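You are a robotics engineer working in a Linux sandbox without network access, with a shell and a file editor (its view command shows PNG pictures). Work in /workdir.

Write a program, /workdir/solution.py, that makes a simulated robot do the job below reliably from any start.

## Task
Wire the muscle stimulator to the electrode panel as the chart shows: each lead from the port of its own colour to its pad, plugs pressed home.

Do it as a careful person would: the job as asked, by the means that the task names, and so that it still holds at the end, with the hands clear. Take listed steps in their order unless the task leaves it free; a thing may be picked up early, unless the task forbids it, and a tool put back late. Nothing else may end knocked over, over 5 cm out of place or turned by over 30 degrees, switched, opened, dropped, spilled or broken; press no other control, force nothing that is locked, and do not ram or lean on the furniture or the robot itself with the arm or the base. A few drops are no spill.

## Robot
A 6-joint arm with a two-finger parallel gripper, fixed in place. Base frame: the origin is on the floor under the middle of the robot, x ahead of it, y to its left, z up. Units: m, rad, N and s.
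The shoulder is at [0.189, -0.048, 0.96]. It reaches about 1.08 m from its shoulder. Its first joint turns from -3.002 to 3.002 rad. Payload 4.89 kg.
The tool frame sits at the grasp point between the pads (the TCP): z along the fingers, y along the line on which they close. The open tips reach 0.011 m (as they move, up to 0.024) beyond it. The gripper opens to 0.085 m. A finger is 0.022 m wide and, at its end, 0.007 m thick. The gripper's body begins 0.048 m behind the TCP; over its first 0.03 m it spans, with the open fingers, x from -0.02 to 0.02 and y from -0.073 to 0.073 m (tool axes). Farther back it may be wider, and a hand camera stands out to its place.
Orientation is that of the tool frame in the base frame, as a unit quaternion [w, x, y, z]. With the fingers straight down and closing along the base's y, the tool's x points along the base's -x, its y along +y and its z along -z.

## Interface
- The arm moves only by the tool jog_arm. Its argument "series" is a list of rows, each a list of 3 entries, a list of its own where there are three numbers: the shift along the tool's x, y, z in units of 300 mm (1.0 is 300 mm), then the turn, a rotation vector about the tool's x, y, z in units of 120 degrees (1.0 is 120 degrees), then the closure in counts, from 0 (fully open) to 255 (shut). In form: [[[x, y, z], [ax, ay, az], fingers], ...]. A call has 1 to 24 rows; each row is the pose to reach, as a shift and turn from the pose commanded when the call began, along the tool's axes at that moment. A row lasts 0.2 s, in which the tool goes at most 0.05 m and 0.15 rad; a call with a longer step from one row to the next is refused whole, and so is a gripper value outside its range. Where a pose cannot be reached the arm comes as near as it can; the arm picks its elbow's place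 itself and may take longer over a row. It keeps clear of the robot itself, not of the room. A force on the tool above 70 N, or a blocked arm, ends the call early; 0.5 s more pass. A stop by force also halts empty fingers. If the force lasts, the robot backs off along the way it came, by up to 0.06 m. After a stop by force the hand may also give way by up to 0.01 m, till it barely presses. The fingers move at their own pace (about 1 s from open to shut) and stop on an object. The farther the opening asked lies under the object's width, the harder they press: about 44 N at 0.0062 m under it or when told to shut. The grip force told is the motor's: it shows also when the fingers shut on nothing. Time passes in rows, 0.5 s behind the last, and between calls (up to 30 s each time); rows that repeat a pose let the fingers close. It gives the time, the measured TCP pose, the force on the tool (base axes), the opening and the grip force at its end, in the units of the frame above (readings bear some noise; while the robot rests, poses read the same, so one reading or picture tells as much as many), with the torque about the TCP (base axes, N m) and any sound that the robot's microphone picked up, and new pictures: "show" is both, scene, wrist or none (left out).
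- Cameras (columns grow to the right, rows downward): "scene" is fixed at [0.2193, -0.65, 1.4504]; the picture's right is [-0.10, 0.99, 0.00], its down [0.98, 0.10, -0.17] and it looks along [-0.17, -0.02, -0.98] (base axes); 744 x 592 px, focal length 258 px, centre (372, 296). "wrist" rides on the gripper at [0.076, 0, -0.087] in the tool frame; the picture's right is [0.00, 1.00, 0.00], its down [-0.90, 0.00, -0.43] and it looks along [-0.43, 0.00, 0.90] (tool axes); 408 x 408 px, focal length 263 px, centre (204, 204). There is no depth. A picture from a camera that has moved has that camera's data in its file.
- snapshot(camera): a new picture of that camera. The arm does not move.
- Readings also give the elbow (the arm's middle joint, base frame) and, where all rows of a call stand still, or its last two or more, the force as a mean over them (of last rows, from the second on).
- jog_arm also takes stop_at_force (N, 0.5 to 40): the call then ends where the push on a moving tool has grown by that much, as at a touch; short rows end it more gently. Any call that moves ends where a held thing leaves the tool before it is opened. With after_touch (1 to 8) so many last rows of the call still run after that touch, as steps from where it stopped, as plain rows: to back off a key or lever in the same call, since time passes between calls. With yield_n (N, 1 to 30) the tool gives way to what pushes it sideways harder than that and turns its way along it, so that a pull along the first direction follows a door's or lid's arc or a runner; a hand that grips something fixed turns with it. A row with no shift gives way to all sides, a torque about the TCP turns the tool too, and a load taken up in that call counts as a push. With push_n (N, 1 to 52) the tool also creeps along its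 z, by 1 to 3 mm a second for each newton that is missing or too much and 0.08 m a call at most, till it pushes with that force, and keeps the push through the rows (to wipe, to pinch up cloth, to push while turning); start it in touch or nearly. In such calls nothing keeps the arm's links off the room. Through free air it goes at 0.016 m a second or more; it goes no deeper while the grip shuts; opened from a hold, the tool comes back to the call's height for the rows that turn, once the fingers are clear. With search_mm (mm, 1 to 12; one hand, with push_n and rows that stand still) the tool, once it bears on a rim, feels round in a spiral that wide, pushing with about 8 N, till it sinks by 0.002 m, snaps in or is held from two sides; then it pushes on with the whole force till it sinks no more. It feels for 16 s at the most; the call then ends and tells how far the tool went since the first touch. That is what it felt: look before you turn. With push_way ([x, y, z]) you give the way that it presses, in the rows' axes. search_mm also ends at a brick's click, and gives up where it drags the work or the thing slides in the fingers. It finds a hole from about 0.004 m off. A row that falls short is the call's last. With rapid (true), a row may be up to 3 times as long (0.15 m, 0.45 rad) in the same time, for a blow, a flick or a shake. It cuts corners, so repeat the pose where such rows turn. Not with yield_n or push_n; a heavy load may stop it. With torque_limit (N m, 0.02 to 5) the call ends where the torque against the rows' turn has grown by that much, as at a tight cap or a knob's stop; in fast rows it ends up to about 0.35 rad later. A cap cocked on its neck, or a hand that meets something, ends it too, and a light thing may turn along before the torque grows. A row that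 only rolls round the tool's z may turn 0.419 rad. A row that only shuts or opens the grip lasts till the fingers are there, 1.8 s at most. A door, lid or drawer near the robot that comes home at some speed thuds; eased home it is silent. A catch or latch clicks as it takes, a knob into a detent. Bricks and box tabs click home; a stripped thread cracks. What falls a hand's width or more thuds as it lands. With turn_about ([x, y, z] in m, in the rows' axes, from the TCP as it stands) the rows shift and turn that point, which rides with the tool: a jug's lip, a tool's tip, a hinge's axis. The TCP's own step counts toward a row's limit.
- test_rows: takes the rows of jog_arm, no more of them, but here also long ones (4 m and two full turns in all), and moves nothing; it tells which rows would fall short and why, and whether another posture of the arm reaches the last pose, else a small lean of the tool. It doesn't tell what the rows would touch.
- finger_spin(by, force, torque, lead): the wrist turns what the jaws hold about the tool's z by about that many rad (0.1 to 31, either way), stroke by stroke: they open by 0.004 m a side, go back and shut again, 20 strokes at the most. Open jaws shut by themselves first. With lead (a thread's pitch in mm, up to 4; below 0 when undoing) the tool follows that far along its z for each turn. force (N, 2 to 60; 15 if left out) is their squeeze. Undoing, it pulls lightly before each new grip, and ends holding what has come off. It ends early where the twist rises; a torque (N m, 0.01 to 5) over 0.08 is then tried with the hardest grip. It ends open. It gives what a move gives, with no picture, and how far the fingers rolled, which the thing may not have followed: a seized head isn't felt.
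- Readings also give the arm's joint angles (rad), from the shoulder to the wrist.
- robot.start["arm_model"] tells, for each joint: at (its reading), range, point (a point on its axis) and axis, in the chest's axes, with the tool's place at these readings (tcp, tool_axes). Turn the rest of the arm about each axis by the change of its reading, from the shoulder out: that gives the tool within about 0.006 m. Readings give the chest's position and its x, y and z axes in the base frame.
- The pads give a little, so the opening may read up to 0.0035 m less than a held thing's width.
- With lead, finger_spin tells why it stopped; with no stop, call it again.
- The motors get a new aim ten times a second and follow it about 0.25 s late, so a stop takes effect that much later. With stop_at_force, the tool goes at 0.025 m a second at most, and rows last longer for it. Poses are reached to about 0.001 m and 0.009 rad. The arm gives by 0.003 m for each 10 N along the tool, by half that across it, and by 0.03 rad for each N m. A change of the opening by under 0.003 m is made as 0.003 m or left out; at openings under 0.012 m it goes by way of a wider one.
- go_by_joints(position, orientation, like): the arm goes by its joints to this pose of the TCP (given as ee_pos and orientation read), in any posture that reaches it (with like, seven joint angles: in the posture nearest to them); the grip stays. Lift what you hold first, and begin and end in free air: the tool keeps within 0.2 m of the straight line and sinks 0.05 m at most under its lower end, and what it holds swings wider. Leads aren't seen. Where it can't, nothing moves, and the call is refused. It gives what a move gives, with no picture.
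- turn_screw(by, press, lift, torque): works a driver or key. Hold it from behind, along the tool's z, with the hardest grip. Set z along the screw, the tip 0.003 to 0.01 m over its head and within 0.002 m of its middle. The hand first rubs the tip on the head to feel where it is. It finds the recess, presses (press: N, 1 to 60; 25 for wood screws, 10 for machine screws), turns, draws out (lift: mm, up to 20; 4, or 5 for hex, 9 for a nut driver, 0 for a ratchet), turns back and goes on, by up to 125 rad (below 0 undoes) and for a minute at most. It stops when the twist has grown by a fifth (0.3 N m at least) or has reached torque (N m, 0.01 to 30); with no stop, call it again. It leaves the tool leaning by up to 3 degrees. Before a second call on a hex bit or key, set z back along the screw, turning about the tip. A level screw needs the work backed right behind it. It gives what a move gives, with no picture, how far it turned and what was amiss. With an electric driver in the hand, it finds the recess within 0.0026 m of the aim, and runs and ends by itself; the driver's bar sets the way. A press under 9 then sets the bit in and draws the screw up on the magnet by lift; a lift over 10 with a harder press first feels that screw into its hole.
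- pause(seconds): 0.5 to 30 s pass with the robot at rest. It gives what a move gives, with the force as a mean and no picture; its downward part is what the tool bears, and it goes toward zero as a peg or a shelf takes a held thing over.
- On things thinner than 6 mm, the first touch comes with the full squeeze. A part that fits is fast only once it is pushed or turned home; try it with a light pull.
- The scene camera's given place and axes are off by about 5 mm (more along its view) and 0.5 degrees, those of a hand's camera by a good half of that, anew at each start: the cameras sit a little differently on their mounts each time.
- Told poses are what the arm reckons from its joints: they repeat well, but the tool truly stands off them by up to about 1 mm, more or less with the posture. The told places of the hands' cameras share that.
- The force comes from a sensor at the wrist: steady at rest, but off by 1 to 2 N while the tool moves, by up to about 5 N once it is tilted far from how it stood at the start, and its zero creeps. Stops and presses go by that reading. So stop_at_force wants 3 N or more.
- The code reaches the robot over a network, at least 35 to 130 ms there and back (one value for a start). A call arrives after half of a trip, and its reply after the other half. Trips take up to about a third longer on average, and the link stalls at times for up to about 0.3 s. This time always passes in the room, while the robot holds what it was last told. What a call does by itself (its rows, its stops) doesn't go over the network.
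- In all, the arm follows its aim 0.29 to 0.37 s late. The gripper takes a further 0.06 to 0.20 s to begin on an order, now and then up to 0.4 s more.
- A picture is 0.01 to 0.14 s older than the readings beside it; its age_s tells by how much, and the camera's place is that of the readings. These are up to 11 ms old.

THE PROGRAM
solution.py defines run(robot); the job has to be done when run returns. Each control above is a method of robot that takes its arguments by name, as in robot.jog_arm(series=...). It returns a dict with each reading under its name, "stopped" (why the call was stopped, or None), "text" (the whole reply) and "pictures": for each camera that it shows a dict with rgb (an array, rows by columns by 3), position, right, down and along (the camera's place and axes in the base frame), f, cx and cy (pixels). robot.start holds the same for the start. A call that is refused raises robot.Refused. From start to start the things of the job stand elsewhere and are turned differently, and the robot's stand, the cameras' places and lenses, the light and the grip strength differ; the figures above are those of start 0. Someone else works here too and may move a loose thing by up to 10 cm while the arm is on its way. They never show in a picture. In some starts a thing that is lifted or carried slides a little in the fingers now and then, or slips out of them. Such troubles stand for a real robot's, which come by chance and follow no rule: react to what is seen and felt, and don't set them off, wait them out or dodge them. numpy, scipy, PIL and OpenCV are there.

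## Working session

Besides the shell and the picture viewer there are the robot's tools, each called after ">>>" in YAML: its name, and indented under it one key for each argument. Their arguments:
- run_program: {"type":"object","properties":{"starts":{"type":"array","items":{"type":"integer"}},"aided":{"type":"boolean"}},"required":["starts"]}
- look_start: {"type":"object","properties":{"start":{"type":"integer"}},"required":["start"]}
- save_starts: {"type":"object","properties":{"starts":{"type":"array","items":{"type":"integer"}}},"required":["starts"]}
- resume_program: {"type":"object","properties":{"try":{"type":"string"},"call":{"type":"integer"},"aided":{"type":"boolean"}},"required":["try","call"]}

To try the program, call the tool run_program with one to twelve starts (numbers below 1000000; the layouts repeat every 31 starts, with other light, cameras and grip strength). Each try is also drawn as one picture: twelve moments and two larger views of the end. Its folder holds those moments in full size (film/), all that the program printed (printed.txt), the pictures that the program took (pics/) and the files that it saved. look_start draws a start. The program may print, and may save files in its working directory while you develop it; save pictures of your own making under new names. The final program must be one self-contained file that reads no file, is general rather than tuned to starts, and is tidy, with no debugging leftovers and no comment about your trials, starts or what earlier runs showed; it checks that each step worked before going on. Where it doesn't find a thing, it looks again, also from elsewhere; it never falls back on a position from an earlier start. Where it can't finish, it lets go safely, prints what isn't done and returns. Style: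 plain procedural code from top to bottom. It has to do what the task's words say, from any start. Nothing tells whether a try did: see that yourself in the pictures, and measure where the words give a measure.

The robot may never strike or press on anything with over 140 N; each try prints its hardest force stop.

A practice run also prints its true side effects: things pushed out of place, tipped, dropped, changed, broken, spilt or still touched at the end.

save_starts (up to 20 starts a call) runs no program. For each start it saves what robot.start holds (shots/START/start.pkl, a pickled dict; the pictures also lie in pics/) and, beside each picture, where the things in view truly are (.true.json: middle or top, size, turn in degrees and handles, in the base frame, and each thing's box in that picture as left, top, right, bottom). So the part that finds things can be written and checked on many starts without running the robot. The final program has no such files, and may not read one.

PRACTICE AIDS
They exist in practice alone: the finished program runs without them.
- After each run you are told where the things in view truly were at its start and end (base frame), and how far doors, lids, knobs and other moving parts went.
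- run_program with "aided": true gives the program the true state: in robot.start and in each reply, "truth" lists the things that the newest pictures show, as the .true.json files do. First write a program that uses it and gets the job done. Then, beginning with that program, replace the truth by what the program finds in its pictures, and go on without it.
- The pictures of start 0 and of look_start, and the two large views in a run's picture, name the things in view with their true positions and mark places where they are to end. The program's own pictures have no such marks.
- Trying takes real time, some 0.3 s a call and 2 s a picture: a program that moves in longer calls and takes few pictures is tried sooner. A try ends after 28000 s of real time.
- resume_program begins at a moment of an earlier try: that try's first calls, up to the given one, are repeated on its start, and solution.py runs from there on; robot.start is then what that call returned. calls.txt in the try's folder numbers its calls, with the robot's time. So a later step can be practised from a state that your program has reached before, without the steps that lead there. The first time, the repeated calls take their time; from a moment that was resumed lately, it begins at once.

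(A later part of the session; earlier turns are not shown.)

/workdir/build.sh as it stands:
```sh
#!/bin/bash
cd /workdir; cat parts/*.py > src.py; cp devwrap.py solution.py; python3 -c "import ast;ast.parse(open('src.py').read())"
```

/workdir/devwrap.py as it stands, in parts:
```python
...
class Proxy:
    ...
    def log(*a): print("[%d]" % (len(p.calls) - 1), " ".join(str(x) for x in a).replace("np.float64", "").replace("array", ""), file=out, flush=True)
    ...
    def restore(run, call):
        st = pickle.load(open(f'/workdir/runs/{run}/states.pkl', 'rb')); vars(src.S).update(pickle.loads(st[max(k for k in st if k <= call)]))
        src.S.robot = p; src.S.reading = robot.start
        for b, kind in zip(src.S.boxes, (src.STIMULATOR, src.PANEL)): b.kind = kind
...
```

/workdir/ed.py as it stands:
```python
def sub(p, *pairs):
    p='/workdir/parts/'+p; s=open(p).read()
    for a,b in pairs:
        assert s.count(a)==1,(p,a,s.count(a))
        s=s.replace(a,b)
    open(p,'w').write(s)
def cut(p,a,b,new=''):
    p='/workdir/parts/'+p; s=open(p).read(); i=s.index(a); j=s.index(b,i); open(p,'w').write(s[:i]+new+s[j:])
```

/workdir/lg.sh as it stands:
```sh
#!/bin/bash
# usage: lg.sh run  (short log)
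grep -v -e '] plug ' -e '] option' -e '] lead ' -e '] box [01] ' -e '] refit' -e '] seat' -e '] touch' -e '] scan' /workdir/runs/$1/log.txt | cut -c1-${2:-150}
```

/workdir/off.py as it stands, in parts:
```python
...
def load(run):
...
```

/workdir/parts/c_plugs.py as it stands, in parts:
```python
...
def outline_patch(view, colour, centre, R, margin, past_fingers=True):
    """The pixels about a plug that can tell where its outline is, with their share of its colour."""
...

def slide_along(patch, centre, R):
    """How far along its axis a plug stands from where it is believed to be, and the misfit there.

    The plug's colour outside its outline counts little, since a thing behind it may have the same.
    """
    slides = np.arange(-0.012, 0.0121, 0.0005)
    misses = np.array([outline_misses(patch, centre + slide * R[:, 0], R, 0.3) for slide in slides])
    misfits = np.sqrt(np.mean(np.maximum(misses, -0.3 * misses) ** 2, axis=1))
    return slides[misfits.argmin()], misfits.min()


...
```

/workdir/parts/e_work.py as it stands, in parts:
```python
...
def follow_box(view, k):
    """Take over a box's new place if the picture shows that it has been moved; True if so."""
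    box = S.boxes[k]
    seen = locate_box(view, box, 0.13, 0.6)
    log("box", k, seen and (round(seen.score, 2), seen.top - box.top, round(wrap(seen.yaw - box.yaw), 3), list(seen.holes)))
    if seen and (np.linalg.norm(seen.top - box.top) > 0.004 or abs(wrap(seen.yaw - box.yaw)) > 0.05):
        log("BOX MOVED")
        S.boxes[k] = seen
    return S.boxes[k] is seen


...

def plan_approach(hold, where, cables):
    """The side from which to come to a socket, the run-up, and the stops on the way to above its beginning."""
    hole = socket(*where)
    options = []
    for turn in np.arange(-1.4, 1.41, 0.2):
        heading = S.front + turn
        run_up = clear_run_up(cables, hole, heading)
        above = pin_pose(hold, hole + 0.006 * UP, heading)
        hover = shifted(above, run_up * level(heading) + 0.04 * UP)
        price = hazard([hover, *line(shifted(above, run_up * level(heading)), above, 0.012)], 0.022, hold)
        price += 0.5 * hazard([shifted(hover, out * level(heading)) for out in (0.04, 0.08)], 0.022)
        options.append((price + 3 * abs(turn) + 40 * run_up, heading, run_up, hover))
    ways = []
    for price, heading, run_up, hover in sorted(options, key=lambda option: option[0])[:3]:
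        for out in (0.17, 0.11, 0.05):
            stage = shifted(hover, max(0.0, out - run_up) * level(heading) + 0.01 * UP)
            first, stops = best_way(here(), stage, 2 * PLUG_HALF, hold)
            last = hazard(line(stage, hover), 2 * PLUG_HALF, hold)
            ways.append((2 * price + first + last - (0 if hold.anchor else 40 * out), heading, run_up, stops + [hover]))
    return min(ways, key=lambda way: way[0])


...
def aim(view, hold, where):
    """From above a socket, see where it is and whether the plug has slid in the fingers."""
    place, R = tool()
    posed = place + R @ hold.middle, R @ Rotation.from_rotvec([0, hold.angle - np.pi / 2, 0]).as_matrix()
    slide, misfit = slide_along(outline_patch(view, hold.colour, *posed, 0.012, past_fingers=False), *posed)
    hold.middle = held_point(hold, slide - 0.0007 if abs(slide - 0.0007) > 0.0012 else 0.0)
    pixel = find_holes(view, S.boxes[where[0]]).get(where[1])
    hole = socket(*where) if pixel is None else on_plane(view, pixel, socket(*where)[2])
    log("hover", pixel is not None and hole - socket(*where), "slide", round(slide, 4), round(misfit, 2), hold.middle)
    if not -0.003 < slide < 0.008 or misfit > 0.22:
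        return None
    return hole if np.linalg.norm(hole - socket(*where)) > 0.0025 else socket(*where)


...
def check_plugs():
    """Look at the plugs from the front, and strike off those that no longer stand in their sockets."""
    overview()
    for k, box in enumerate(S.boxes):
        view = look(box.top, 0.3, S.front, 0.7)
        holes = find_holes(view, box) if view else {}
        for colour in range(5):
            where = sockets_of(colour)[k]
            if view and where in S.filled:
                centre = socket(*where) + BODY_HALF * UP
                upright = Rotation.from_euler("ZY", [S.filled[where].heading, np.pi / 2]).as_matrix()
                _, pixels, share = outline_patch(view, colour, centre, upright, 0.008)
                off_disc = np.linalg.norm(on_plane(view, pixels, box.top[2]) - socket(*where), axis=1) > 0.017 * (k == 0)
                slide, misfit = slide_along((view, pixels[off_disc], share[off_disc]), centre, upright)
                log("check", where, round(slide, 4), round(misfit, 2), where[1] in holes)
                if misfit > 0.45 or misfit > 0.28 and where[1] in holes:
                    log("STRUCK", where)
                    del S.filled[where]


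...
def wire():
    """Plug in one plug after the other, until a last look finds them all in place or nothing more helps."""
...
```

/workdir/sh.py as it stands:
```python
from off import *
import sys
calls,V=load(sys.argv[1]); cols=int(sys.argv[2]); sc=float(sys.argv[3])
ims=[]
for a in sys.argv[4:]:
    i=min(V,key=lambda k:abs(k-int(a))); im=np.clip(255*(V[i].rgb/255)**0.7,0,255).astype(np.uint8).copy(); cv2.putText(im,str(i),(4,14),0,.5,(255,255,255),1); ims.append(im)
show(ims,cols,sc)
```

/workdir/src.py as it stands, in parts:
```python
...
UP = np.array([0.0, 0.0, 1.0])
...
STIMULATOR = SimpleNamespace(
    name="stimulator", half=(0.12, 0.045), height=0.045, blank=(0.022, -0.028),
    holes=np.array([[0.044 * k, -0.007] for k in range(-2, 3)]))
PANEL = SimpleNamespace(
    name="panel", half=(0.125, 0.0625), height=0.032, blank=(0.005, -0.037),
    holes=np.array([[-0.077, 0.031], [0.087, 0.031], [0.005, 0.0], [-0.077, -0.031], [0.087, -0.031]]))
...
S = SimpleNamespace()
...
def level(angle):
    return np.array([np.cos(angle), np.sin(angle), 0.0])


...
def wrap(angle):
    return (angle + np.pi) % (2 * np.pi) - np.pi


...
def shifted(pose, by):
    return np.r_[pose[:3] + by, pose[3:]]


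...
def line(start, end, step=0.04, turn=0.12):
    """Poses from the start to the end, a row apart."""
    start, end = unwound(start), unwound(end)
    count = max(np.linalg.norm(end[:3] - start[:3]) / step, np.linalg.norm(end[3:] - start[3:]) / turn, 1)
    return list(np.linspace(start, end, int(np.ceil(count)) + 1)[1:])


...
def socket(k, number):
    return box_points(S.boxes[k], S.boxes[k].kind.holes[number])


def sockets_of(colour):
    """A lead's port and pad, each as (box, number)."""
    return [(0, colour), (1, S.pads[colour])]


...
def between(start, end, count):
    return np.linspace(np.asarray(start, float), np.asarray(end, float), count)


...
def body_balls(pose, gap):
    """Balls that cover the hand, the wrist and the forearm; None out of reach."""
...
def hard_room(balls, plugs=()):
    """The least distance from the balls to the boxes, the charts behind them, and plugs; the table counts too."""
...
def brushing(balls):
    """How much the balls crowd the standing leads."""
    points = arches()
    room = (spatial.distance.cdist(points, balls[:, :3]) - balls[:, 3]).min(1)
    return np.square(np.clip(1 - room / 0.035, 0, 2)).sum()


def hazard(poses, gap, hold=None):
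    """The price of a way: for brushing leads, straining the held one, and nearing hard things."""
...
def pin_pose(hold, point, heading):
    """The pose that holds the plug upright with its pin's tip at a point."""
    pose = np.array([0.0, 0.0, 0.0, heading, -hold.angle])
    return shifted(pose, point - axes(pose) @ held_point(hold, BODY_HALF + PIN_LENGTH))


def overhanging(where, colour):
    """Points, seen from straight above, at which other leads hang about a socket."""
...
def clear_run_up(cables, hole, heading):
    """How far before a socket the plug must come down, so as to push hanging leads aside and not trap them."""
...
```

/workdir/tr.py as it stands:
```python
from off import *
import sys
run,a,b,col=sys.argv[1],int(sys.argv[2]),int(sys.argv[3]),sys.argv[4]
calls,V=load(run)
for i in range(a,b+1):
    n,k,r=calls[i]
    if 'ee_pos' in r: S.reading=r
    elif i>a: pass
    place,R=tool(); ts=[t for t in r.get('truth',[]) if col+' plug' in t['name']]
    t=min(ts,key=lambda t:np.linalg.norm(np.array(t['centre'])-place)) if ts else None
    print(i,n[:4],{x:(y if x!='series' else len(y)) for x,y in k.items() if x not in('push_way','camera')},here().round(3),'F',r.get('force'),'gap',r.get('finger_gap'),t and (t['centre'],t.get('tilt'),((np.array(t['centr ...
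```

```bash
cd /workdir && cat > /tmp/ap.py <<'E'
import sys,re; sys.path.insert(0,'/workdir')
from off import *
def setup(run,call):
    d='runs/'+run; calls,V=load(run); st=pickle.load(open(d+'/states.pkl','rb')); vars(S).update(pickle.loads(st[max(k for k in st if k<=call)]))
    for b,kind in zip(S.boxes,(STIMULATOR,PANEL)): b.kind=kind
    for l in open(d+'/log.txt'):
        m=re.match(r'\[(\d+)\] CHOICE (\d) \((\d), (\d)\)',l)
        if m and int(m.group(1))<=call: c0,col,where=int(m.group(1)),int(m.group(2)),(int(m.group(3)),int(m.group(4)))
        m=re.match(r'\[(\d+)\] seat \[(.*)\] (\S+)',l)
        if m and int(m.group(1))<=call: mid=np.array(m.group(2).split(),float); ang=float(m.group(3))
    S.reading=calls[call][2]
    an=[w for w in sockets_of(col) if w in S.filled]
    hold=SimpleNamespace(colour=col,middle=mid,angle=ang,anchor=an[0] if an else None)
    v=V[min(i for i in V if i>c0)]; src.look=lambda *a:v
    return hold,where,overhanging(where,col)
def cases(pat,least=5):
    for d in sorted(glob.glob('runs/%s_*'%pat)):
        for l in open(d+'/log.txt'):
            m=re.match(r'\[(\d+)\] approach (\S+) turn (\S+) run-up (\S+)',l)
            if m and float(m.group(2))>least: yield d.split('/')[1],int(m.group(1)),m.groups()[1:]
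if __name__=='__main__':
  for run,call in (('028_start23',298),('028_start23',264)):
    hold,where,cables=setup(run,call); hole=socket(*where)
    for turn in np.arange(-1.4,1.41,0.2):
        heading=S.front+turn; run_up=clear_run_up(cables,hole,heading)
        above=pin_pose(hold,hole+0.006*UP,heading); hover=shifted(above,run_up*level(heading)+0.04*UP)
        b=body_balls(above,0.022)
        print(round(turn,1),run_up,round(hazard([hover,*line(shifted(above,run_up*level(heading)),above,0.012)],0.022,hold),1),round(0.5*hazard([shifted(hover,out*level(heading)) for out in (0.04,0.08)],0.022),1), b is not None and (round(hard_room(b),4),round(brushing(b),1)))
E
python3 /tmp/ap.py
```

```text
-1.4 0.0 38.1 12.6 (np.float64(0.0195), np.float64(32.0))
-1.2 0.0 26.3 6.2 (np.float64(0.0195), np.float64(18.5))
-1.0 0.0 18.0 3.7 (np.float64(0.0147), np.float64(12.4))
-0.8 0.0 12.8 3.0 (np.float64(0.007), np.float64(9.9))
-0.6 0.0 10.2 3.0 (np.float64(0.0031), np.float64(7.8))
-0.4 0.0 20.8 2.8 (np.float64(0.0024), np.float64(6.5))
-0.2 0.0 7.6 2.5 (np.float64(0.0034), np.float64(5.0))
-0.0 0.0 8.1 2.0 (np.float64(0.006), np.float64(4.5))
0.2 0.0 8.5 2.0 (np.float64(0.0036), np.float64(6.1))
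0.4 0.0 24.0 1.9 (np.float64(0.0023), np.float64(6.5))
0.6 0.0 14.4 1.7 (np.float64(0.0027), np.float64(6.0))
0.8 0.0 8.0 1.9 (np.float64(0.0058), np.float64(6.8))
1.0 0.0 6.6 2.5 (np.float64(0.0103), np.float64(5.6))
1.2 0.0 5.9 2.9 (np.float64(0.0195), np.float64(5.0))
1.4 0.0 12.6 3.7 (np.float64(0.007), np.float64(10.6))
-1.4 0.0 inf inf False
-1.2 0.0 inf inf False
-1.0 0.0 54.8 inf (np.float64(0.001), np.float64(9.7))
-0.8 0.0 69.2 3.1 (np.float64(0.0004), np.float64(10.2))
-0.6 0.0 102.6 1.9 (np.float64(-0.0011), np.float64(11.3))
-0.4 0.0 34.5 1.1 (np.float64(0.002), np.float64(10.0))
-0.2 0.0 13.2 0.5 (np.float64(0.0074), np.float64(8.1))
-0.0 0.0 15.5 0.2 (np.float64(0.0097), np.float64(6.8))
0.2 0.0 15.1 0.7 (np.float64(0.0103), np.float64(7.3))
0.4 0.0 14.4 2.0 (np.float64(0.0125), np.float64(9.3))
0.6 0.0 16.9 3.7 (np.float64(0.0155), np.float64(13.0))
0.8 0.0 23.6 5.0 (np.float64(0.019), np.float64(20.0))
1.0 0.0 31.4 9.2 (np.float64(0.0204), np.float64(26.9))
1.2 0.0 29.2 9.6 (np.float64(0.0205), np.float64(25.2))
1.4 0.0 26.4 11.7 (np.float64(0.0205), np.float64(23.0))
```

```bash
cd /workdir && python3 - <<'E'
from ed import *
sub('e_work.py',
('''def plan_approach(''','''def hooking(hole, heading):
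    """The price for coming to a socket over a standing plug, whose lead would be dragged along and trapped."""
    way = between(hole + 0.03 * level(heading), hole + 0.15 * level(heading), 13)
    gap = min((np.linalg.norm((way - socket(*where))[:, :2], axis=1).min() for where in S.filled), default=1.0)
    return 1000 * max(0.0, 0.04 - gap)


def plan_approach('''),
("options.append((price + 3 * abs(turn) + 40 * run_up, heading, run_up, hover))",
 "options.append((price + hooking(hole, heading) + 3 * abs(turn) + 40 * run_up, heading, run_up, hover))"),
("slide, misfit = slide_along(outline_patch(view, hold.colour, *posed, 0.012, past_fingers=False), *posed)",
 "slide, misfit = slide_along(outline_patch(view, hold.colour, *posed, 0.012, past_fingers=False), *posed, 0.3)"),
("slide_along((view, pixels[off_disc], share[off_disc]), centre, upright)","slide_along((view, pixels[off_disc], share[off_disc]), centre, upright, 1.0)"))
sub('c_plugs.py',("def slide_along(patch, centre, R):","def slide_along(patch, centre, R, outside):"),
("    The plug's colour outside its outline counts little, since a thing behind it may have the same.\n","    The plug's colour outside its outline counts by the given weight, since a thing behind it may have the same.\n"),
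("-0.3 * misses","-outside * misses"))
E
./build.sh; cat > /tmp/ap2.py <<'E'
import sys; sys.path.insert(0,'/tmp')
from ap import *
for run,call,old in cases('02[458]',5):
    hold,where,cables=setup(run,call); p,h,r,stops=plan_approach(hold,where,cables)
    if abs(wrap(h-S.front)-float(old[1]))>0.05: print(run,call,where,old,'->',round(p,1),round(wrap(h-S.front),1),r,len(stops))
E
python3 /tmp/ap2.py; python3 -c "
import pickle;print(sorted(pickle.load(open('runs/028_start23/states.pkl','rb'))))"
cat > exp_on.py <<'E'
restore("028_start23", 281)
wire()
E
```

```text
025_start17 333 (1, 0) ('27.9', '0.2', '0.0') -> 38.5 0.8 0.0 2
028_start23 298 (1, 0) ('28.5', '0.0', '0.0') -> 35.4 0.8 0.0 2
[30, 66, 100, 138, 172, 210, 243, 281, 356, 396]
```

>>> resume_program:
  try: "028_start23"
  call: 281
  aided: true

```text
start 23: the program ran to its end; ended at 681 s after 119 calls; force stops 0; side effects: none; picture: runs/029_start23/film.png
truly, at the start (base frame, m): blue lead middle [0.649, -0.287, 0.743]; blue plug middle [0.879, -0.312, 0.747], turned -158.0 degrees; blue plug middle [0.418, -0.262, 0.747], turned 148.0 degrees; yellow lead middle [0.66, -0.334, 0.743]; yellow plug middle [0.891, -0.352, 0.747], turned 31.0 degrees; yellow plug middle [0.428, -0.315, 0.747], turned 2.0 degrees; green lead middle [0.541, -0.334, 0.744]; green plug middle [0.758, -0.272, 0.747], turned 170.0 degrees; green plug middle [0.311, -0.343, 0.747], turned 71.0 degrees; orange lead middle [0.534, -0.388, 0.743]; orange plug middle [0.766, -0.381, 0.747], turned 162.0 degrees; orange plug middle [0.303, -0.394, 0.747], turned 180.0 degrees; red lead middle [0.601, -0.424, 0.743]; red plug middle [0.833, -0.436, 0.747], turned 169.0 degrees; red plug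 middle [0.37, -0.411, 0.747], turned 161.0 degrees
truly, at the end (base frame, m): blue lead middle [0.49, -0.525, 0.829]; blue plug middle [0.649, -0.577, 0.799], turned -82.0 degrees; blue plug middle [0.317, -0.523, 0.786], turned 87.0 degrees; yellow lead middle [0.574, -0.549, 0.819]; yellow plug middle [0.69, -0.561, 0.799], turned -93.0 degrees; yellow plug middle [0.49, -0.554, 0.786], turned 145.0 degrees; green lead middle [0.617, -0.566, 0.85]; green plug middle [0.773, -0.53, 0.799], turned -81.0 degrees; green plug middle [0.479, -0.493, 0.786], turned 97.0 degrees; orange lead middle [0.458, -0.643, 0.855]; orange plug middle [0.608, -0.593, 0.8], turned -82.0 degrees; orange plug middle [0.329, -0.584, 0.786], turned 76.0 degrees; red lead middle [0.563, -0.58, 0.823]; red plug middle [0.731, -0.545, 0.799], turned -82.0 degrees; red plug middle [0.404, -0.538, 0.786], turned 99.0 degrees; back electrode panel middle [0.409, -0.537, 0.756], turned -169.0 degrees
```

```bash
cd /workdir && ./lg.sh 029_start23 | grep -v -e collar -e check| head -40; rm exp_on.py; ./lg.sh 028_start27 | grep -B3 -A6 MOVED; grep -B1 MOVED runs/028_start27/log.txt
```

```text
[5] CHOICE 2 (1, 0) (0.7, (0.027), 0.0, 0.0022, (1.1))
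[16] gap 0.0136 23.7 [1.6, 1.7, 1.3]
[17] approach 35.3 turn 0.8 run-up 0.0 2
[19] hover [-0.0005  0.0008  0.    ] slide 0.0005 0.12 [-0.0031  0.      0.0247]
[22] probe 0 0 0.0104 [-1.4, -0.2, 11.9]
[25] probe 3 0 0.0063 [0.1, 1.2, 11.5]
[26] pushed 0.0012 True [1.0, 1.6, 22.7] 0.0136
[33] loaded -0.0003 False [1.5, -0.4, 30.6] 0.008
[34] home -0.0 [-0.4, -2.5, 6.1] 0.008
[45] CHOICE 3 (0, 3) (0.785, (0.027), 0.0, 0.0022, (0.0))
[48] travel 1.3 3
[57] gap 0.0136 23.8 [-2.1, -0.6, 2.1]
[58] approach 38.2 turn 0.0 run-up 0.01 2
[61] hover [-0.0008 -0.      0.    ] slide 0.0015 0.15 [-0.0045  0.      0.0246]
[63] swept [-0.0004  0.0005 -0.0001  0.0018 -0.0022] [-0.7, -1.5, 0.1] None
[65] probe 0 0 0.0107 [-0.9, 0.0, 13.6]
[68] probe 3 0 0.006 [-2.7, -1.2, 11.5]
[69] pushed -0.0002 True [-5.6, -1.8, 19.7] 0.0136
[76] loaded -0.0015 False [-4.8, 0.9, 29.6] 0.0136
[77] home -0.0013 [-3.0, -1.1, 7.1] 0.0136
[84] CHOICE 3 (1, 4) (0.785, (0.027), 0.0, 0.0022, (0.3))
[95] gap 0.0136 23.6 [1.7, 1.9, 1.2]
[96] approach 1.4 turn -0.2 run-up 0.0 2
[98] hover [-0.0005  0.0003  0.    ] slide 0.001 0.09 [-0.0034  0.      0.0238]
[101] probe 0 0 0.0059 [-1.5, -1.1, 11.9]
[102] pushed 0.0011 True [-3.4, 2.1, 22.0] 0.0136
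[109] loaded -0.0003 False [-3.9, 1.2, 30.6] 0.0076
[110] home 0.0002 [-2.9, -0.4, 5.8] 0.0076
[119] real time 275 cpu 12
[361] collar 0.0076 [-0.7, 1.3, 2.8]
[362] loaded -0.0 False [-2.6, 4.5, 29.9] 0.0076
[363] home 0.0002 [0.7, 2.3, 5.7] 0.0076
[368] BOX MOVED
[372] CHOICE 4 (1, 1) (0.785, (0.027), 0.0, 0.0022, (0.0))
[383] gap 0.0137 24.1 [0.4, 1.6, 2.0]
[384] approach 9.3 turn 1.2 run-up 0.0 2
[386] hover [ 0.0006 -0.0001  0.    ] slide 0.0005 0.08 [-0.0033  0.      0.0244]
[389] probe 0 0 0.0056 [0.5, 3.2, 11.0]
[390] pushed 0.0004 True [1.0, 4.0, 22.5] 0.0137
[368] box 1 (0.64, ([-0.0033, -0.0035,  0.    ]), (-0.0), [3])
[368] BOX MOVED
```

```bash
cd /workdir && python3 - <<'E'
from ed import *
sub('e_work.py',
('''    if seen and (np.linalg.norm(seen.top - box.top) > 0.004 or abs(wrap(seen.yaw - box.yaw)) > 0.05):
''','''    slack = 0.004 if seen and len(seen.holes) > 1 else 0.008
    if seen and (np.linalg.norm(seen.top - box.top) > slack or abs(wrap(seen.yaw - box.yaw)) > 12 * slack):
'''))
E
./build.sh
cat > mv.py <<'E'
import glob,pickle,sys,numpy as np
for d in sorted(glob.glob('/workdir/runs/%s_*'%sys.argv[1])):
    calls=pickle.load(open(d+'/calls.pkl','rb')); last={}; low=-1; out=[]
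    for i,(n,k,r) in enumerate(calls):
        if 'ee_pos' in r and r['ee_pos'][2]<0.86: low=i
        for t in r.get('truth') or []:
            if t['name'].endswith('plug'): continue
            c=np.array(t['centre']); nm=t['name']
            if nm.endswith('lead'):
                if nm in last and last[nm][0]>low and np.linalg.norm(c-last[nm][1])>0.015 and c[2]<0.76: out.append((i,nm,(c-last[nm][1]).round(3).tolist()))
            elif 'stim' in nm or 'panel' in nm or 'chart' in nm:
                if nm in last and np.linalg.norm(c-last[nm][1])>0.002: out.append((i,nm,(c-last[nm][1]).round(3).tolist()))
            last[nm]=(i,c)
    if out: print(d.split('/')[-1],out[:5])
E
python3 mv.py '02[458]'
```

```text
025_start17 [(120, 'yellow lead', [0.0, -0.015, -0.001])]
025_start18 [(214, 'blue lead', [0.0, -0.015, 0.001])]
```

>>> run_program:
  starts: [30,32,33,34,36,38,39,41,47]
  aided: true

```text
start 30: the program ran to its end; ended at 694 s after 420 calls; force stops 0; side effects: none; picture: runs/030_start30/film.png
truly, at the start (base frame, m): blue lead middle [0.729, -0.335, 0.743]; blue plug middle [0.957, -0.317, 0.747], turned -144.0 degrees; blue plug middle [0.504, -0.379, 0.747], turned 125.0 degrees; yellow lead middle [0.63, -0.333, 0.744]; yellow plug middle [0.845, -0.414, 0.747], turned -158.0 degrees; yellow plug middle [0.403, -0.301, 0.747], turned 80.0 degrees; green lead middle [0.635, -0.353, 0.743]; green plug middle [0.866, -0.361, 0.747], turned 166.0 degrees; green plug middle [0.404, -0.343, 0.747], turned 166.0 degrees; orange lead middle [0.648, -0.395, 0.743]; orange plug middle [0.88, -0.394, 0.747], turned 72.0 degrees; orange plug middle [0.416, -0.394, 0.747], turned 50.0 degrees; red lead middle [0.655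, -0.437, 0.743]; red plug middle [0.887, -0.44, 0.747], turned 171.0 degrees; red plug middle [0.423, -0.434, 0.747], turned 163.0 degrees; green mailer left lid wing middle [0.175, -0.566, 0.741], turned to 0.0 degrees (shut 90.0, open 0.0)
truly, at the end (base frame, m): blue lead middle [0.586, -0.545, 0.856]; blue plug middle [0.75, -0.511, 0.799], turned -94.0 degrees; blue plug middle [0.43, -0.494, 0.786], turned 86.0 degrees; yellow lead middle [0.663, -0.54, 0.804]; yellow plug middle [0.794, -0.516, 0.799], turned -92.0 degrees; yellow plug middle [0.583, -0.581, 0.786], turned 85.0 degrees; green lead middle [0.727, -0.519, 0.822]; green plug middle [0.881, -0.525, 0.799], turned -94.0 degrees; green plug middle [0.593, -0.519, 0.786], turned 86.0 degrees; orange lead middle [0.566, -0.585, 0.851]; orange plug middle [0.707, -0.506, 0.799], turned -94.0 degrees; orange plug middle [0.421, -0.556, 0.786], turned 87.0 degrees; red lead middle [0.665, -0.565, 0.851]; red plug middle [0.838, -0.52, 0.799], turned -94.0 degrees; red plug middle [0.507, -0.537, 0.786], turned -15.0 degrees; back electrode panel middle [0.512, -0.538, 0.756], turned 171.0 degrees
truly, parts that move: green mailer left lid wing turns from 90 (shut) to 0 (open) degrees: 0 at the start, 0 to 0 on the way, 0 at the end; green mailer left inner wall turns from 90 (shut) to 0 (open) degrees: 0 at the start, 0 to 0 on the way, 0 at the end

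start 32: the program ran to its end; ended at 659 s after 414 calls; force stops 0; side effects: none; picture: runs/030_start32/film.png
truly, at the start (base frame, m): blue lead middle [0.641, -0.274, 0.743]; blue plug middle [0.872, -0.274, 0.747], turned -158.0 degrees; blue plug middle [0.409, -0.273, 0.747], turned 159.0 degrees; yellow lead middle [0.634, -0.308, 0.743]; yellow plug middle [0.866, -0.308, 0.747], turned 160.0 degrees; yellow plug middle [0.402, -0.307, 0.747], turned 178.0 degrees; green lead middle [0.522, -0.371, 0.743]; green plug middle [0.754, -0.362, 0.747], turned -148.0 degrees; green plug middle [0.291, -0.38, 0.747], turned 170.0 degrees; orange lead middle [0.685, -0.385, 0.743]; orange plug middle [0.917, -0.374, 0.747], turned 163.0 degrees; orange plug middle [0.454, -0.396, 0.747], turned -179.0 degrees; red lead middle [0.59, -0.429, 0.743]; red plug middle [0.822, -0.427, 0.747], turned 173.0 degrees; red plug middle [0.358, -0.432, 0.747], turned 164.0 degrees
truly, at the end (base frame, m): blue lead middle [0.528, -0.545, 0.857]; blue plug middle [0.696, -0.516, 0.799], turned -92.0 degrees; blue plug middle [0.378, -0.495, 0.786], turned 89.0 degrees; yellow lead middle [0.634, -0.605, 0.856]; yellow plug middle [0.74, -0.521, 0.799], turned -91.0 degrees; yellow plug middle [0.544, -0.552, 0.786], turned 100.0 degrees; green lead middle [0.671, -0.563, 0.856]; green plug middle [0.827, -0.53, 0.799], turned -91.0 degrees; green plug middle [0.542, -0.49, 0.786], turned 88.0 degrees; orange lead middle [0.539, -0.585, 0.825]; orange plug middle [0.652, -0.512, 0.799], turned -91.0 degrees; orange plug middle [0.38, -0.557, 0.786], turned 178.0 degrees; red lead middle [0.614, -0.566, 0.855]; red plug middle [0.784, -0.525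, 0.799], turned -92.0 degrees; red plug middle [0.461, -0.524, 0.786], turned 78.0 degrees; back electrode panel middle [0.466, -0.523, 0.756], turned -178.0 degrees

start 33: the program ran to its end; ended at 654 s after 393 calls; force stops 0; side effects: none; picture: runs/030_start33/film.png
truly, at the start (base frame, m): blue lead middle [0.266, -0.501, 0.743]; blue plug middle [0.262, -0.269, 0.747], turned -67.0 degrees; blue plug middle [0.269, -0.732, 0.747], turned -111.0 degrees; yellow lead middle [0.322, -0.483, 0.743]; yellow plug middle [0.325, -0.251, 0.747], turned -111.0 degrees; yellow plug middle [0.318, -0.714, 0.747], turned -93.0 degrees; green lead middle [0.428, -0.441, 0.744]; green plug middle [0.446, -0.21, 0.747], turned 163.0 degrees; green plug middle [0.405, -0.672, 0.747], turned -26.0 degrees; orange lead middle [0.425, -0.565, 0.743]; orange plug middle [0.445, -0.335, 0.747], turned -86.0 degrees; orange plug middle [0.394, -0.794, 0.747], turned -101.0 degrees; red lead middle [0.416, -0.496, 0.743]; red plug middle [0.397, -0.265, 0.747], turned -178.0 degrees; red plug middle [0.436, -0.726, 0.747], turned -17.0 degrees
truly, at the end (base frame, m): blue lead middle [0.571, -0.602, 0.839]; blue plug middle [0.552, -0.416, 0.799], turned 2.0 degrees; blue plug middle [0.52, -0.745, 0.787], turned -176.0 degrees; yellow lead middle [0.624, -0.48, 0.818]; yellow plug middle [0.55, -0.372, 0.799], turned 2.0 degrees; yellow plug middle [0.561, -0.574, 0.786], turned -178.0 degrees; green lead middle [0.573, -0.445, 0.846]; green plug middle [0.547, -0.284, 0.799], turned 2.0 degrees; green plug middle [0.5, -0.581, 0.786], turned 180.0 degrees; orange lead middle [0.538, -0.603, 0.816]; orange plug middle [0.554, -0.46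, 0.799], turned 2.0 degrees; orange plug middle [0.581, -0.736, 0.786], turned 148.0 degrees; red lead middle [0.59, -0.496, 0.842]; red plug middle [0.548, -0.328, 0.799], turned 2.0 degrees; red plug middle [0.54, -0.659, 0.786], turned 170.0 degrees; back electrode panel middle [0.54, -0.654, 0.756], turned -83.0 degrees
truly, parts that move: green mailer left inner wall turns from 90 (shut) to 0 (open) degrees: 0 at the start, 0 to 0 on the way, 0 at the end; green mailer left wall top turns from 90 (shut) to 0 (open) degrees: 0 at the start, 0 to 0 on the way, 0 at the end

start 34: the program ran to its end; ended at 702 s after 425 calls; force stops 0; side effects: none; picture: runs/030_start34/film.png
truly, at the start (base frame, m): blue lead middle [0.569, -0.296, 0.743]; blue plug middle [0.8, -0.298, 0.747], turned -158.0 degrees; blue plug middle [0.337, -0.293, 0.747], turned 158.0 degrees; yellow lead middle [0.587, -0.404, 0.743]; yellow plug middle [0.819, -0.407, 0.747], turned 159.0 degrees; yellow plug middle [0.355, -0.4, 0.747], turned 177.0 degrees; green lead middle [0.708, -0.342, 0.743]; green plug middle [0.94, -0.347, 0.747], turned -151.0 degrees; green plug middle [0.477, -0.338, 0.747], turned 166.0 degrees; orange lead middle [0.64, -0.361, 0.743]; orange plug middle [0.872, -0.368, 0.747], turned 158.0 degrees; orange plug middle [0.408, -0.354, 0.747], turned 176.0 degrees; red lead middle [0.65, -0.425, 0.743]; red plug middle [0.882, -0.425, 0.747], turned 175.0 degrees; red plug middle [0.418, -0.425, 0.747], turned 166.0 degrees; green mailer left inner wall middle [0.264, -0.391, 0.741], turned to 0.0 degrees (shut 90.0, open 0.0)
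truly, at the end (base frame, m): blue lead middle [0.579, -0.551, 0.854]; blue plug middle [0.75, -0.508, 0.799], turned -86.0 degrees; blue plug middle [0.43, -0.525, 0.786], turned 6.0 degrees; yellow lead middle [0.701, -0.612, 0.855]; yellow plug middle [0.794, -0.503, 0.799], turned -85.0 degrees; yellow plug middle [0.595, -0.587, 0.786], turned 106.0 degrees; green lead middle [0.725, -0.518, 0.822]; green plug middle [0.881, -0.494, 0.8], turned -85.0 degrees; green plug middle [0.594, -0.525, 0.786], turned 94.0 degrees; orange lead middle [0.574, -0.607, 0.839]; orange plug middle [0.706, -0.513, 0.799], turned -85.0 degrees; orange plug middle [0.431, -0.587, 0.786], turned 96.0 degrees; red lead middle [0.674, -0.566, 0.855]; red plug middle [0.838, -0.499, 0.799], turned -86.0 degrees; red plug middle [0.512, -0.556, 0.787], turned 82.0 degrees; back electrode panel middle [0.517, -0.556, 0.756], turned -180.0 degrees
truly, parts that move: green mailer left inner wall turns from 90 (shut) to 0 (open) degrees: 0 at the start, 0 to 0 on the way, 0 at the end

start 36: the program ran to its end; ended at 629 s after 387 calls; force stops 0; side effects: none; picture: runs/030_start36/film.png
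truly, at the start (base frame, m): blue lead middle [0.682, -0.367, 0.744]; blue plug middle [0.909, -0.412, 0.747], turned -172.0 degrees; blue plug middle [0.455, -0.324, 0.747], turned 149.0 degrees; yellow lead middle [0.535, -0.38, 0.744]; yellow plug middle [0.766, -0.373, 0.747], turned -162.0 degrees; yellow plug middle [0.304, -0.371, 0.747], turned 105.0 degrees; green lead middle [0.677, -0.371, 0.743]; green plug middle [0.905, -0.331, 0.747], turned -165.0 degrees; green plug middle [0.45, -0.409, 0.747], turned -162.0 degrees; orange lead middle [0.608, -0.417, 0.743]; orange plug middle [0.839, -0.41, 0.747], turned 30.0 degrees; orange plug middle [0.376, -0.427, 0.747], turned 23.0 degrees; red lead middle [0.643, -0.458, 0.743]; red plug middle [0.874, -0.451, 0.747], turned 174.0 degrees; red plug middle [0.411, -0.466, 0.747], turned 166.0 degrees; green mailer left inner wall middle [0.214, -0.441, 0.741], turned to 0.0 degrees (shut 90.0, open 0.0)
truly, at the end (base frame, m): blue lead middle [0.526, -0.591, 0.856]; blue plug middle [0.7, -0.581, 0.799], turned -96.0 degrees; blue plug middle [0.373, -0.535, 0.786], turned 85.0 degrees; yellow lead middle [0.615, -0.613, 0.819]; yellow plug middle [0.743, -0.588, 0.799], turned -96.0 degrees; yellow plug middle [0.535, -0.602, 0.786], turned -6.0 degrees; green lead middle [0.672, -0.578, 0.824]; green plug middle [0.83, -0.603, 0.799], turned -96.0 degrees; green plug middle [0.537, -0.54, 0.786], turned 85.0 degrees; orange lead middle [0.511, -0.64, 0.851]; orange plug middle [0.656, -0.574, 0.799], turned -96.0 degrees; orange plug middle [0.371, -0.597, 0.786], turned 85.0 degrees; red lead middle [0.609, -0.616, 0.851]; red plug middle [0.786, -0.596, 0.799], turned -96.0 degrees; red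 plug middle [0.454, -0.568, 0.786], turned -4.0 degrees; back electrode panel middle [0.459, -0.568, 0.756], turned 178.0 degrees
truly, parts that move: green mailer left inner wall turns from 90 (shut) to 0 (open) degrees: 0 at the start, 0 to 0 on the way, 0 at the end

start 38: the program ran to its end; ended at 658 s after 408 calls; force stops 0; side effects: none; picture: runs/030_start38/film.png
truly, at the start (base frame, m): blue lead middle [0.677, -0.338, 0.743]; blue plug middle [0.908, -0.361, 0.747], turned 157.0 degrees; blue plug middle [0.447, -0.316, 0.747], turned -175.0 degrees; yellow lead middle [0.583, -0.343, 0.743]; yellow plug middle [0.812, -0.38, 0.747], turned 74.0 degrees; yellow plug middle [0.353, -0.318, 0.747], turned 170.0 degrees; green lead middle [0.6, -0.405, 0.743]; green plug middle [0.832, -0.405, 0.747], turned -150.0 degrees; green plug middle [0.368, -0.405, 0.747], turned 172.0 degrees; orange lead middle [0.617, -0.437, 0.743]; orange plug middle [0.849, -0.439, 0.747], turned 160.0 degrees; orange plug middle [0.385, -0.435, 0.747], turned 178.0 degrees; red lead middle [0.613, -0.478, 0.743]; red plug middle [0.845, -0.475, 0.747], turned 172.0 degrees; red plug middle [0.381, -0.48, 0.747], turned 164.0 degrees
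truly, at the end (base frame, m): blue lead middle [0.517, -0.624, 0.856]; blue plug middle [0.692, -0.616, 0.799], turned -88.0 degrees; blue plug middle [0.361, -0.564, 0.786], turned 93.0 degrees; yellow lead middle [0.611, -0.6, 0.81]; yellow plug middle [0.735, -0.611, 0.799], turned -88.0 degrees; yellow plug middle [0.532, -0.603, 0.786], turned 91.0 degrees; green lead middle [0.659, -0.62, 0.854]; green plug middle [0.823, -0.601, 0.799], turned -88.0 degrees; green plug middle [0.523, -0.542, 0.786], turned 93.0 degrees; orange lead middle [0.501, -0.677, 0.859]; orange plug middle [0.648, -0.621, 0.799], turned -88.0 degrees; orange plug middle [0.37, -0.626, 0.786], turned 93.0 degrees; red lead middle [0.605, -0.632, 0.855]; red plug middle [0.779, -0.606, 0.8], turned -89.0 degrees; red plug middle [0.447, -0.584, 0.786], turned 81.0 degrees; back electrode panel middle [0.452, -0.583, 0.756], turned -172.0 degrees
truly, parts that move: green mailer left inner wall turns from 90 (shut) to 0 (open) degrees: 0 at the start, 0 to 0 on the way, 0 at the end

start 39: the program ran to its end; ended at 693 s after 436 calls; force stops 0; side effects: none; picture: runs/030_start39/film.png
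truly, at the start (base frame, m): blue lead middle [0.679, -0.326, 0.743]; blue plug middle [0.911, -0.316, 0.747], turned -155.0 degrees; blue plug middle [0.448, -0.336, 0.747], turned 161.0 degrees; yellow lead middle [0.575, -0.289, 0.743]; yellow plug middle [0.806, -0.304, 0.747], turned 156.0 degrees; yellow plug middle [0.344, -0.273, 0.747], turned 174.0 degrees; green lead middle [0.583, -0.358, 0.743]; green plug middle [0.815, -0.358, 0.747], turned -150.0 degrees; green plug middle [0.351, -0.358, 0.747], turned 167.0 degrees; orange lead middle [0.658, -0.376, 0.743]; orange plug middle [0.89, -0.381, 0.747], turned 159.0 degrees; orange plug middle [0.427, -0.371, 0.747], turned 177.0 degrees; red lead middle [0.673, -0.437, 0.743]; red plug middle [0.904, -0.464, 0.747], turned 165.0 degrees; red plug middle [0.443, -0.409, 0.747], turned 157.0 degrees
truly, at the end (base frame, m): blue lead middle [0.525, -0.57, 0.854]; blue plug middle [0.69, -0.532, 0.799], turned -84.0 degrees; blue plug middle [0.367, -0.526, 0.786], turned 97.0 degrees; yellow lead middle [0.61, -0.528, 0.805]; yellow plug middle [0.733, -0.525, 0.799], turned -83.0 degrees; yellow plug middle [0.539, -0.559, 0.786], turned 97.0 degrees; green lead middle [0.667, -0.559, 0.85]; green plug middle [0.82, -0.511, 0.799], turned -84.0 degrees; green plug middle [0.528, -0.498, 0.786], turned 97.0 degrees; orange lead middle [0.531, -0.612, 0.811]; orange plug middle [0.647, -0.539, 0.799], turned -82.0 degrees; orange plug middle [0.378, -0.587, 0.786], turned -173.0 degrees; red lead middle [0.611, -0.57, 0.853]; red plug middle [0.777, -0.518, 0.799], turned -83.0 degrees; red plug middle [0.453, -0.542, 0.786], turned 86.0 degrees; back electrode panel middle [0.458, -0.541,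 0.756], turned -170.0 degrees
truly, parts that move: green mailer left inner wall turns from 90 (shut) to 0 (open) degrees: 0 at the start, 0 to 0 on the way, 0 at the end

start 41: the program ran to its end; ended at 735 s after 455 calls; force stops 0; side effects: none; picture: runs/030_start41/film.png
truly, at the start (base frame, m): blue lead middle [0.544, -0.285, 0.743]; blue plug middle [0.776, -0.284, 0.747], turned -158.0 degrees; blue plug middle [0.313, -0.285, 0.747], turned 159.0 degrees; yellow lead middle [0.683, -0.328, 0.743]; yellow plug middle [0.914, -0.325, 0.747], turned 161.0 degrees; yellow plug middle [0.451, -0.332, 0.747], turned 179.0 degrees; green lead middle [0.611, -0.359, 0.743]; green plug middle [0.843, -0.361, 0.747], turned -150.0 degrees; green plug middle [0.379, -0.358, 0.747], turned 167.0 degrees; orange lead middle [0.677, -0.436, 0.744]; orange plug middle [0.902, -0.488, 0.747], turned 172.0 degrees; orange plug middle [0.449, -0.402, 0.747], turned 160.0 degrees; red lead middle [0.601, -0.413, 0.743]; red plug middle [0.819, -0.426, 0.747], turned -158.0 degrees; red plug middle [0.382, -0.427, 0.747], turned -133.0 degrees; back electrode panel middle [0.453, -0.526, 0.756], turned 176.0 degrees
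truly, at the end (base frame, m): blue lead middle [0.519, -0.527, 0.865]; blue plug middle [0.693, -0.503, 0.799], turned -93.0 degrees; blue plug middle [0.369, -0.489, 0.786], turned 89.0 degrees; yellow lead middle [0.632, -0.598, 0.867]; yellow plug middle [0.736, -0.507, 0.799], turned -92.0 degrees; yellow plug middle [0.528, -0.563, 0.786], turned 99.0 degrees; green lead middle [0.669, -0.508, 0.823]; green plug middle [0.824, -0.514, 0.799], turned -92.0 degrees; green plug middle [0.532, -0.501, 0.786], turned 90.0 degrees; orange lead middle [0.513, -0.577, 0.862]; orange plug middle [0.649, -0.5, 0.799], turned -92.0 degrees; orange plug middle [0.364, -0.551, 0.786], turned 88.0 degrees; red lead middle [0.612, -0.524, 0.839]; red plug middle [0.78, -0.511, 0.799], turned -93.0 degrees; red plug middle [0.448, -0.526, 0.786], turned 88.0 degrees; back electrode panel middle [0.453, -0.526, 0.756], turned 176.0 degrees
truly, parts that move: green mailer left inner wall turns from 90 (shut) to 0 (open) degrees: 0 at the start, 0 to 0 on the way, 0 at the end

start 47: the program ran to its end; ended at 717 s after 451 calls; force stops 0; side effects: none; picture: runs/030_start47/film.png
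truly, at the start (base frame, m): blue lead middle [0.342, -0.424, 0.744]; blue plug middle [0.342, -0.193, 0.747], turned -86.0 degrees; blue plug middle [0.312, -0.653, 0.747], turned -144.0 degrees; yellow lead middle [0.398, -0.581, 0.744]; yellow plug middle [0.451, -0.356, 0.747], turned 170.0 degrees; yellow plug middle [0.339, -0.805, 0.747], turned -142.0 degrees; green lead middle [0.332, -0.509, 0.743]; green plug middle [0.336, -0.277, 0.747], turned -65.0 degrees; green plug middle [0.33, -0.74, 0.747], turned -92.0 degrees; orange lead middle [0.373, -0.498, 0.743]; orange plug middle [0.375, -0.267, 0.747], turned -102.0 degrees; orange plug middle [0.371, -0.73, 0.747], turned -88.0 degrees; red lead middle [0.406, -0.541, 0.743]; red plug middle [0.411, -0.313, 0.747], turned -56.0 degrees; red plug middle [0.402, -0.771, 0.747], turned -131.0 degrees; back electrode panel middle [0.531, -0.644, 0.756], turned -92.0 degrees
truly, at the end (base frame, m): blue lead middle [0.55, -0.574, 0.859]; blue plug middle [0.538, -0.401, 0.799], turned -2.0 degrees; blue plug middle [0.497, -0.73, 0.786], turned 179.0 degrees; yellow lead middle [0.62, -0.472, 0.847]; yellow plug middle [0.537, -0.357, 0.799], turned -1.0 degrees; yellow plug middle [0.565, -0.568, 0.786], turned 178.0 degrees; green lead middle [0.538, -0.438, 0.842]; green plug middle [0.535, -0.269, 0.799], turned -1.0 degrees; green plug middle [0.503, -0.566, 0.786], turned 179.0 degrees; orange lead middle [0.601, -0.593, 0.856]; orange plug middle [0.539, -0.445, 0.799], turned -2.0 degrees; orange plug middle [0.559, -0.732, 0.786], turned 180.0 degrees; red lead middle [0.569, -0.487, 0.855]; red plug middle [0.536, -0.313, 0.799], turned -2.0 degrees; red plug middle [0.531, -0.649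, 0.786], turned 179.0 degrees; back electrode panel middle [0.531, -0.644, 0.756], turned -92.0 degrees
truly, parts that move: green mailer left inner wall turns from 90 (shut) to 0 (open) degrees: 0 at the start, 0 to 0 on the way, 0 at the end; green mailer left lid wing turns from 90 (shut) to 0 (open) degrees: 0 at the start, 0 to 0 on the way, 0 at the end; green mailer left back ear turns from 90 (shut) to 0 (open) degrees: 0 at the start, 0 to 0 on the way, 0 at the end; green mailer left wall top turns from 90 (shut) to 0 (open) degrees: 0 at the start, 0 to 0 on the way, 0 at the end; green mailer left outer wall turns from 90 (shut) to 0 (open) degrees: -0 at the start, -0 to -0 on the way, -0 at the end; green mailer left front ear turns from 90 (shut) to 0 (open) degrees: -0 at the start, -0 to -0 on the way, -0 at the end
```

```bash
cd /workdir && python3 res.py 030; python3 mv.py 030
```

```text
030_start30 [420] real time 754 cpu 51 | grip ['43.9'] | run-ups ['0.015', '0.035'] | extra probes 2 | home 0.2..0.8
     248:shift
030_start32 [414] real time 759 cpu 49 | grip ['43.8'] | run-ups [] | extra probes 0 | home -1.3..0.6
     58:sideways 92:sideways 132:sideways 167:sideways 207:sideways 242:sideways 283:sideways 320:sideways 360:sideways 397:sideways [412] check (0, 0) 0.006 0.21 False
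030_start33 [393] real time 756 cpu 49 | grip ['32.6'] | run-ups [] | extra probes 0 | home -0.3..0.3
     [391] check (0, 0) 0.0055 0.22 False
030_start34 [425] real time 722 cpu 50 | grip ['31.5'] | run-ups [] | extra probes 0 | home -0.2..0.4
     139:shift 139:pinch  265:shift 265:pinch 
030_start36 [387] real time 678 cpu 43 | grip ['44.3'] | run-ups ['0.01'] | extra probes 0 | home -0.1..0.3
030_start38 [408] real time 668 cpu 49 | grip ['27.8'] | run-ups [] | extra probes 0 | home 0.0..0.8
     73:shift 73:pinch 
030_start39 [436] real time 753 cpu 51 | grip ['31.0'] | run-ups ['0.005', '0.005'] | extra probes 0 | home -0.1..0.5
     141:shift 270:shift
030_start41 [455] real time 768 cpu 55 | grip ['24.2'] | run-ups ['0.015'] | extra probes 1 | home 0.1..0.5
     37:shift 92:shift 252:shift [453] check (0, 0) 0.005 0.22 False
030_start47 [451] real time 823 cpu 51 | grip ['29.7'] | run-ups [] | extra probes 3 | home -0.0..0.3
     58:sideways 101:sideways 104:FAILED 131:sideways 171:sideways 206:sideways 247:sideways 282:sideways 322:sideways 359:sideways 399:sideways 434:sideways [449] check (0, 3) 0.011 0.27 False
```

```bash
cd /workdir && ./lg.sh 030_start47 | awk -F'[][]' '$2>=75 && $2<=140' | grep -v collar; python3 tr.py 030_start47 94 104 orange | cut -c1-200; grep -B4 'home -0.001' runs/030_start32/log.txt; grep -h sideways runs/0{24,25,28,30}_*/log.txt | awk '{print $3}' | sort -n | tr '\n' ' '; python3 sh.py 030_start47 3 1.2 95 449 451
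```

```text
[82] gap 0.0136 29.6 [-1.4, -0.6, -0.4]
[83] approach 0.3 turn -0.0 run-up 0.0 2
[86] hover [-0.0002  0.0002  0.    ] slide 0.0 0.1 [-0.0055  0.      0.026 ]
[89] probe 0 0 0.0091 [0.0, 0.1, 13.5]
[92] probe 3 0 0.0086 [-0.9, 0.1, 13.3]
[95] probe -3 0 0.0075 [-1.7, 0.1, 13.5]
[98] probe 6 0 0.0063 [-5.3, 3.3, 13.9]
[99] pushed -0.0032 False [-8.3, 1.1, 15.3] 0.0136
[101] sideways 0.0029 [0.6, -4.7, 0.2]
[104] FAILED
[113] CHOICE 4 (1, 1) (0.785, (0.021), 0.0, 0.0052, (2.1))
[122] gap 0.0136 29.8 [-2.0, -0.6, 0.2]
[123] approach 0.2 turn -0.0 run-up 0.0 2
[125] hover [-0.0006  0.      0.    ] slide 0.001 0.09 [-0.0055  0.      0.0262]
[128] probe 0 0 0.0001 [0.7, 2.7, 13.5]
[129] pushed -0.0034 False [1.1, 5.3, 21.7] 0.0136
[131] sideways 0.0004 [1.2, -5.2, 1.3]
[138] loaded -0.0002 False [1.0, 5.5, 29.5] 0.008
[139] home 0.0 [-0.4, 1.5, 5.6] 0.008
94 jog_ {'series': 3} [ 0.541 -0.732  0.811  3.122 -0.778] F [1.5, -1.6, -3.6] gap 0.0136 ([0.566, -0.732, 0.798], 10, array([-9.,  0., 27.])) [] 
95 jog_ {'series': 8, 'push_n': 14.0} [ 0.539 -0.732  0.807  3.119 -0.799] F [-1.7, 0.1, 13.5] gap 0.014 ([0.565, -0.732, 0.795], 14, array([-10.,   1.,  27.])) [] 
96 jog_ {'series': 2} [ 0.54  -0.732  0.808  3.117 -0.78 ] F [-1.1, -1.3, -0.7] gap 0.014 ([0.566, -0.732, 0.795], 13, array([-9.,  1., 28.])) [] 
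97 jog_ {'series': 3} [ 0.532 -0.732  0.811  3.118 -0.78 ] F [2.1, -1.2, -3.8] gap 0.014 ([0.558, -0.732, 0.798], 13, array([-10.,   0.,  28.])) [] 
98 jog_ {'series': 8, 'push_n': 14.0} [ 0.529 -0.733  0.806  3.126 -0.799] F [-5.3, 3.3, 13.9] gap 0.014 ([0.555, -0.732, 0.794], 20, array([-10.,   1.,  27.])) [] 
99 jog_ {'series': 4, 'push_n': 26} [ 0.527 -0.733  0.797  3.121 -0.797] F [-8.3, 1.1, 15.3] gap 0.0136 ([0.553, -0.733, 0.791], 38, array([-14.,   0.,  22.])) [] 
100 jog_ {'series': 4, 'push_n': 2} [ 0.529 -0.732  0.797  3.119 -0.786] F [-3.2, -2.6, 1.7] gap 0.0136 ([0.555, -0.733, 0.791], 38, array([-14.,   0.,  22.])) [] 
101 jog_ {'series': 2} [ 0.531 -0.73   0.797  3.118 -0.789] F [0.6, -4.7, 0.2] gap 0.0136 ([0.556, -0.73, 0.791], 38, array([-14.,   1.,  22.])) [] 
102 jog_ {'series': 2} [ 0.531 -0.73   0.797  3.125 -0.788] F [-1.2, 2.7, 1.5] gap 0.0136 ([0.556, -0.731, 0.791], 38, array([-14.,  -0.,  22.])) [] 
103 jog_ {'series': 3} [ 0.532 -0.732  0.816  3.121 -0.784] F [1.8, -1.8, -4.1] gap 0.0136 ([0.557, -0.732, 0.81], 38, array([-14.,   0.,  22.])) [] 
104 jog_ {'series': 3} [ 0.502 -0.731  0.841  3.121 -0.784] F [1.8, -1.2, -3.9] gap 0.0136 ([0.527, -0.731, 0.835], 38, array([-14.,   0.,  22.])) [] 
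[92] sideways 0.0004 [-3.6, 2.8, 3.3]
[97] touch -0.001 0.0136
[98] collar 0.0136 [0.4, 0.8, -3.0]
[99] loaded -0.0016 False [-1.4, 6.2, 32.0] 0.0136
[100] home -0.0013 [1.4, 3.0, 5.5] 0.0136
0.0003 0.0003 0.0003 0.0003 0.0003 0.0003 0.0003 0.0003 0.0003 0.0004 0.0004 0.0004 0.0004 0.0004 0.0004 0.0004 0.0004 0.0004 0.0004 0.0004 0.0004 0.0004 0.0004 0.0004 0.0004 0.0005 0.0005 0.0005 0.0005 0.0005 0.0005 0.0005 0.0005 0.0005 0.0005 0.0005 0.0005 0.0006 0.0006 0.0006 0.0008 0.0029 
```

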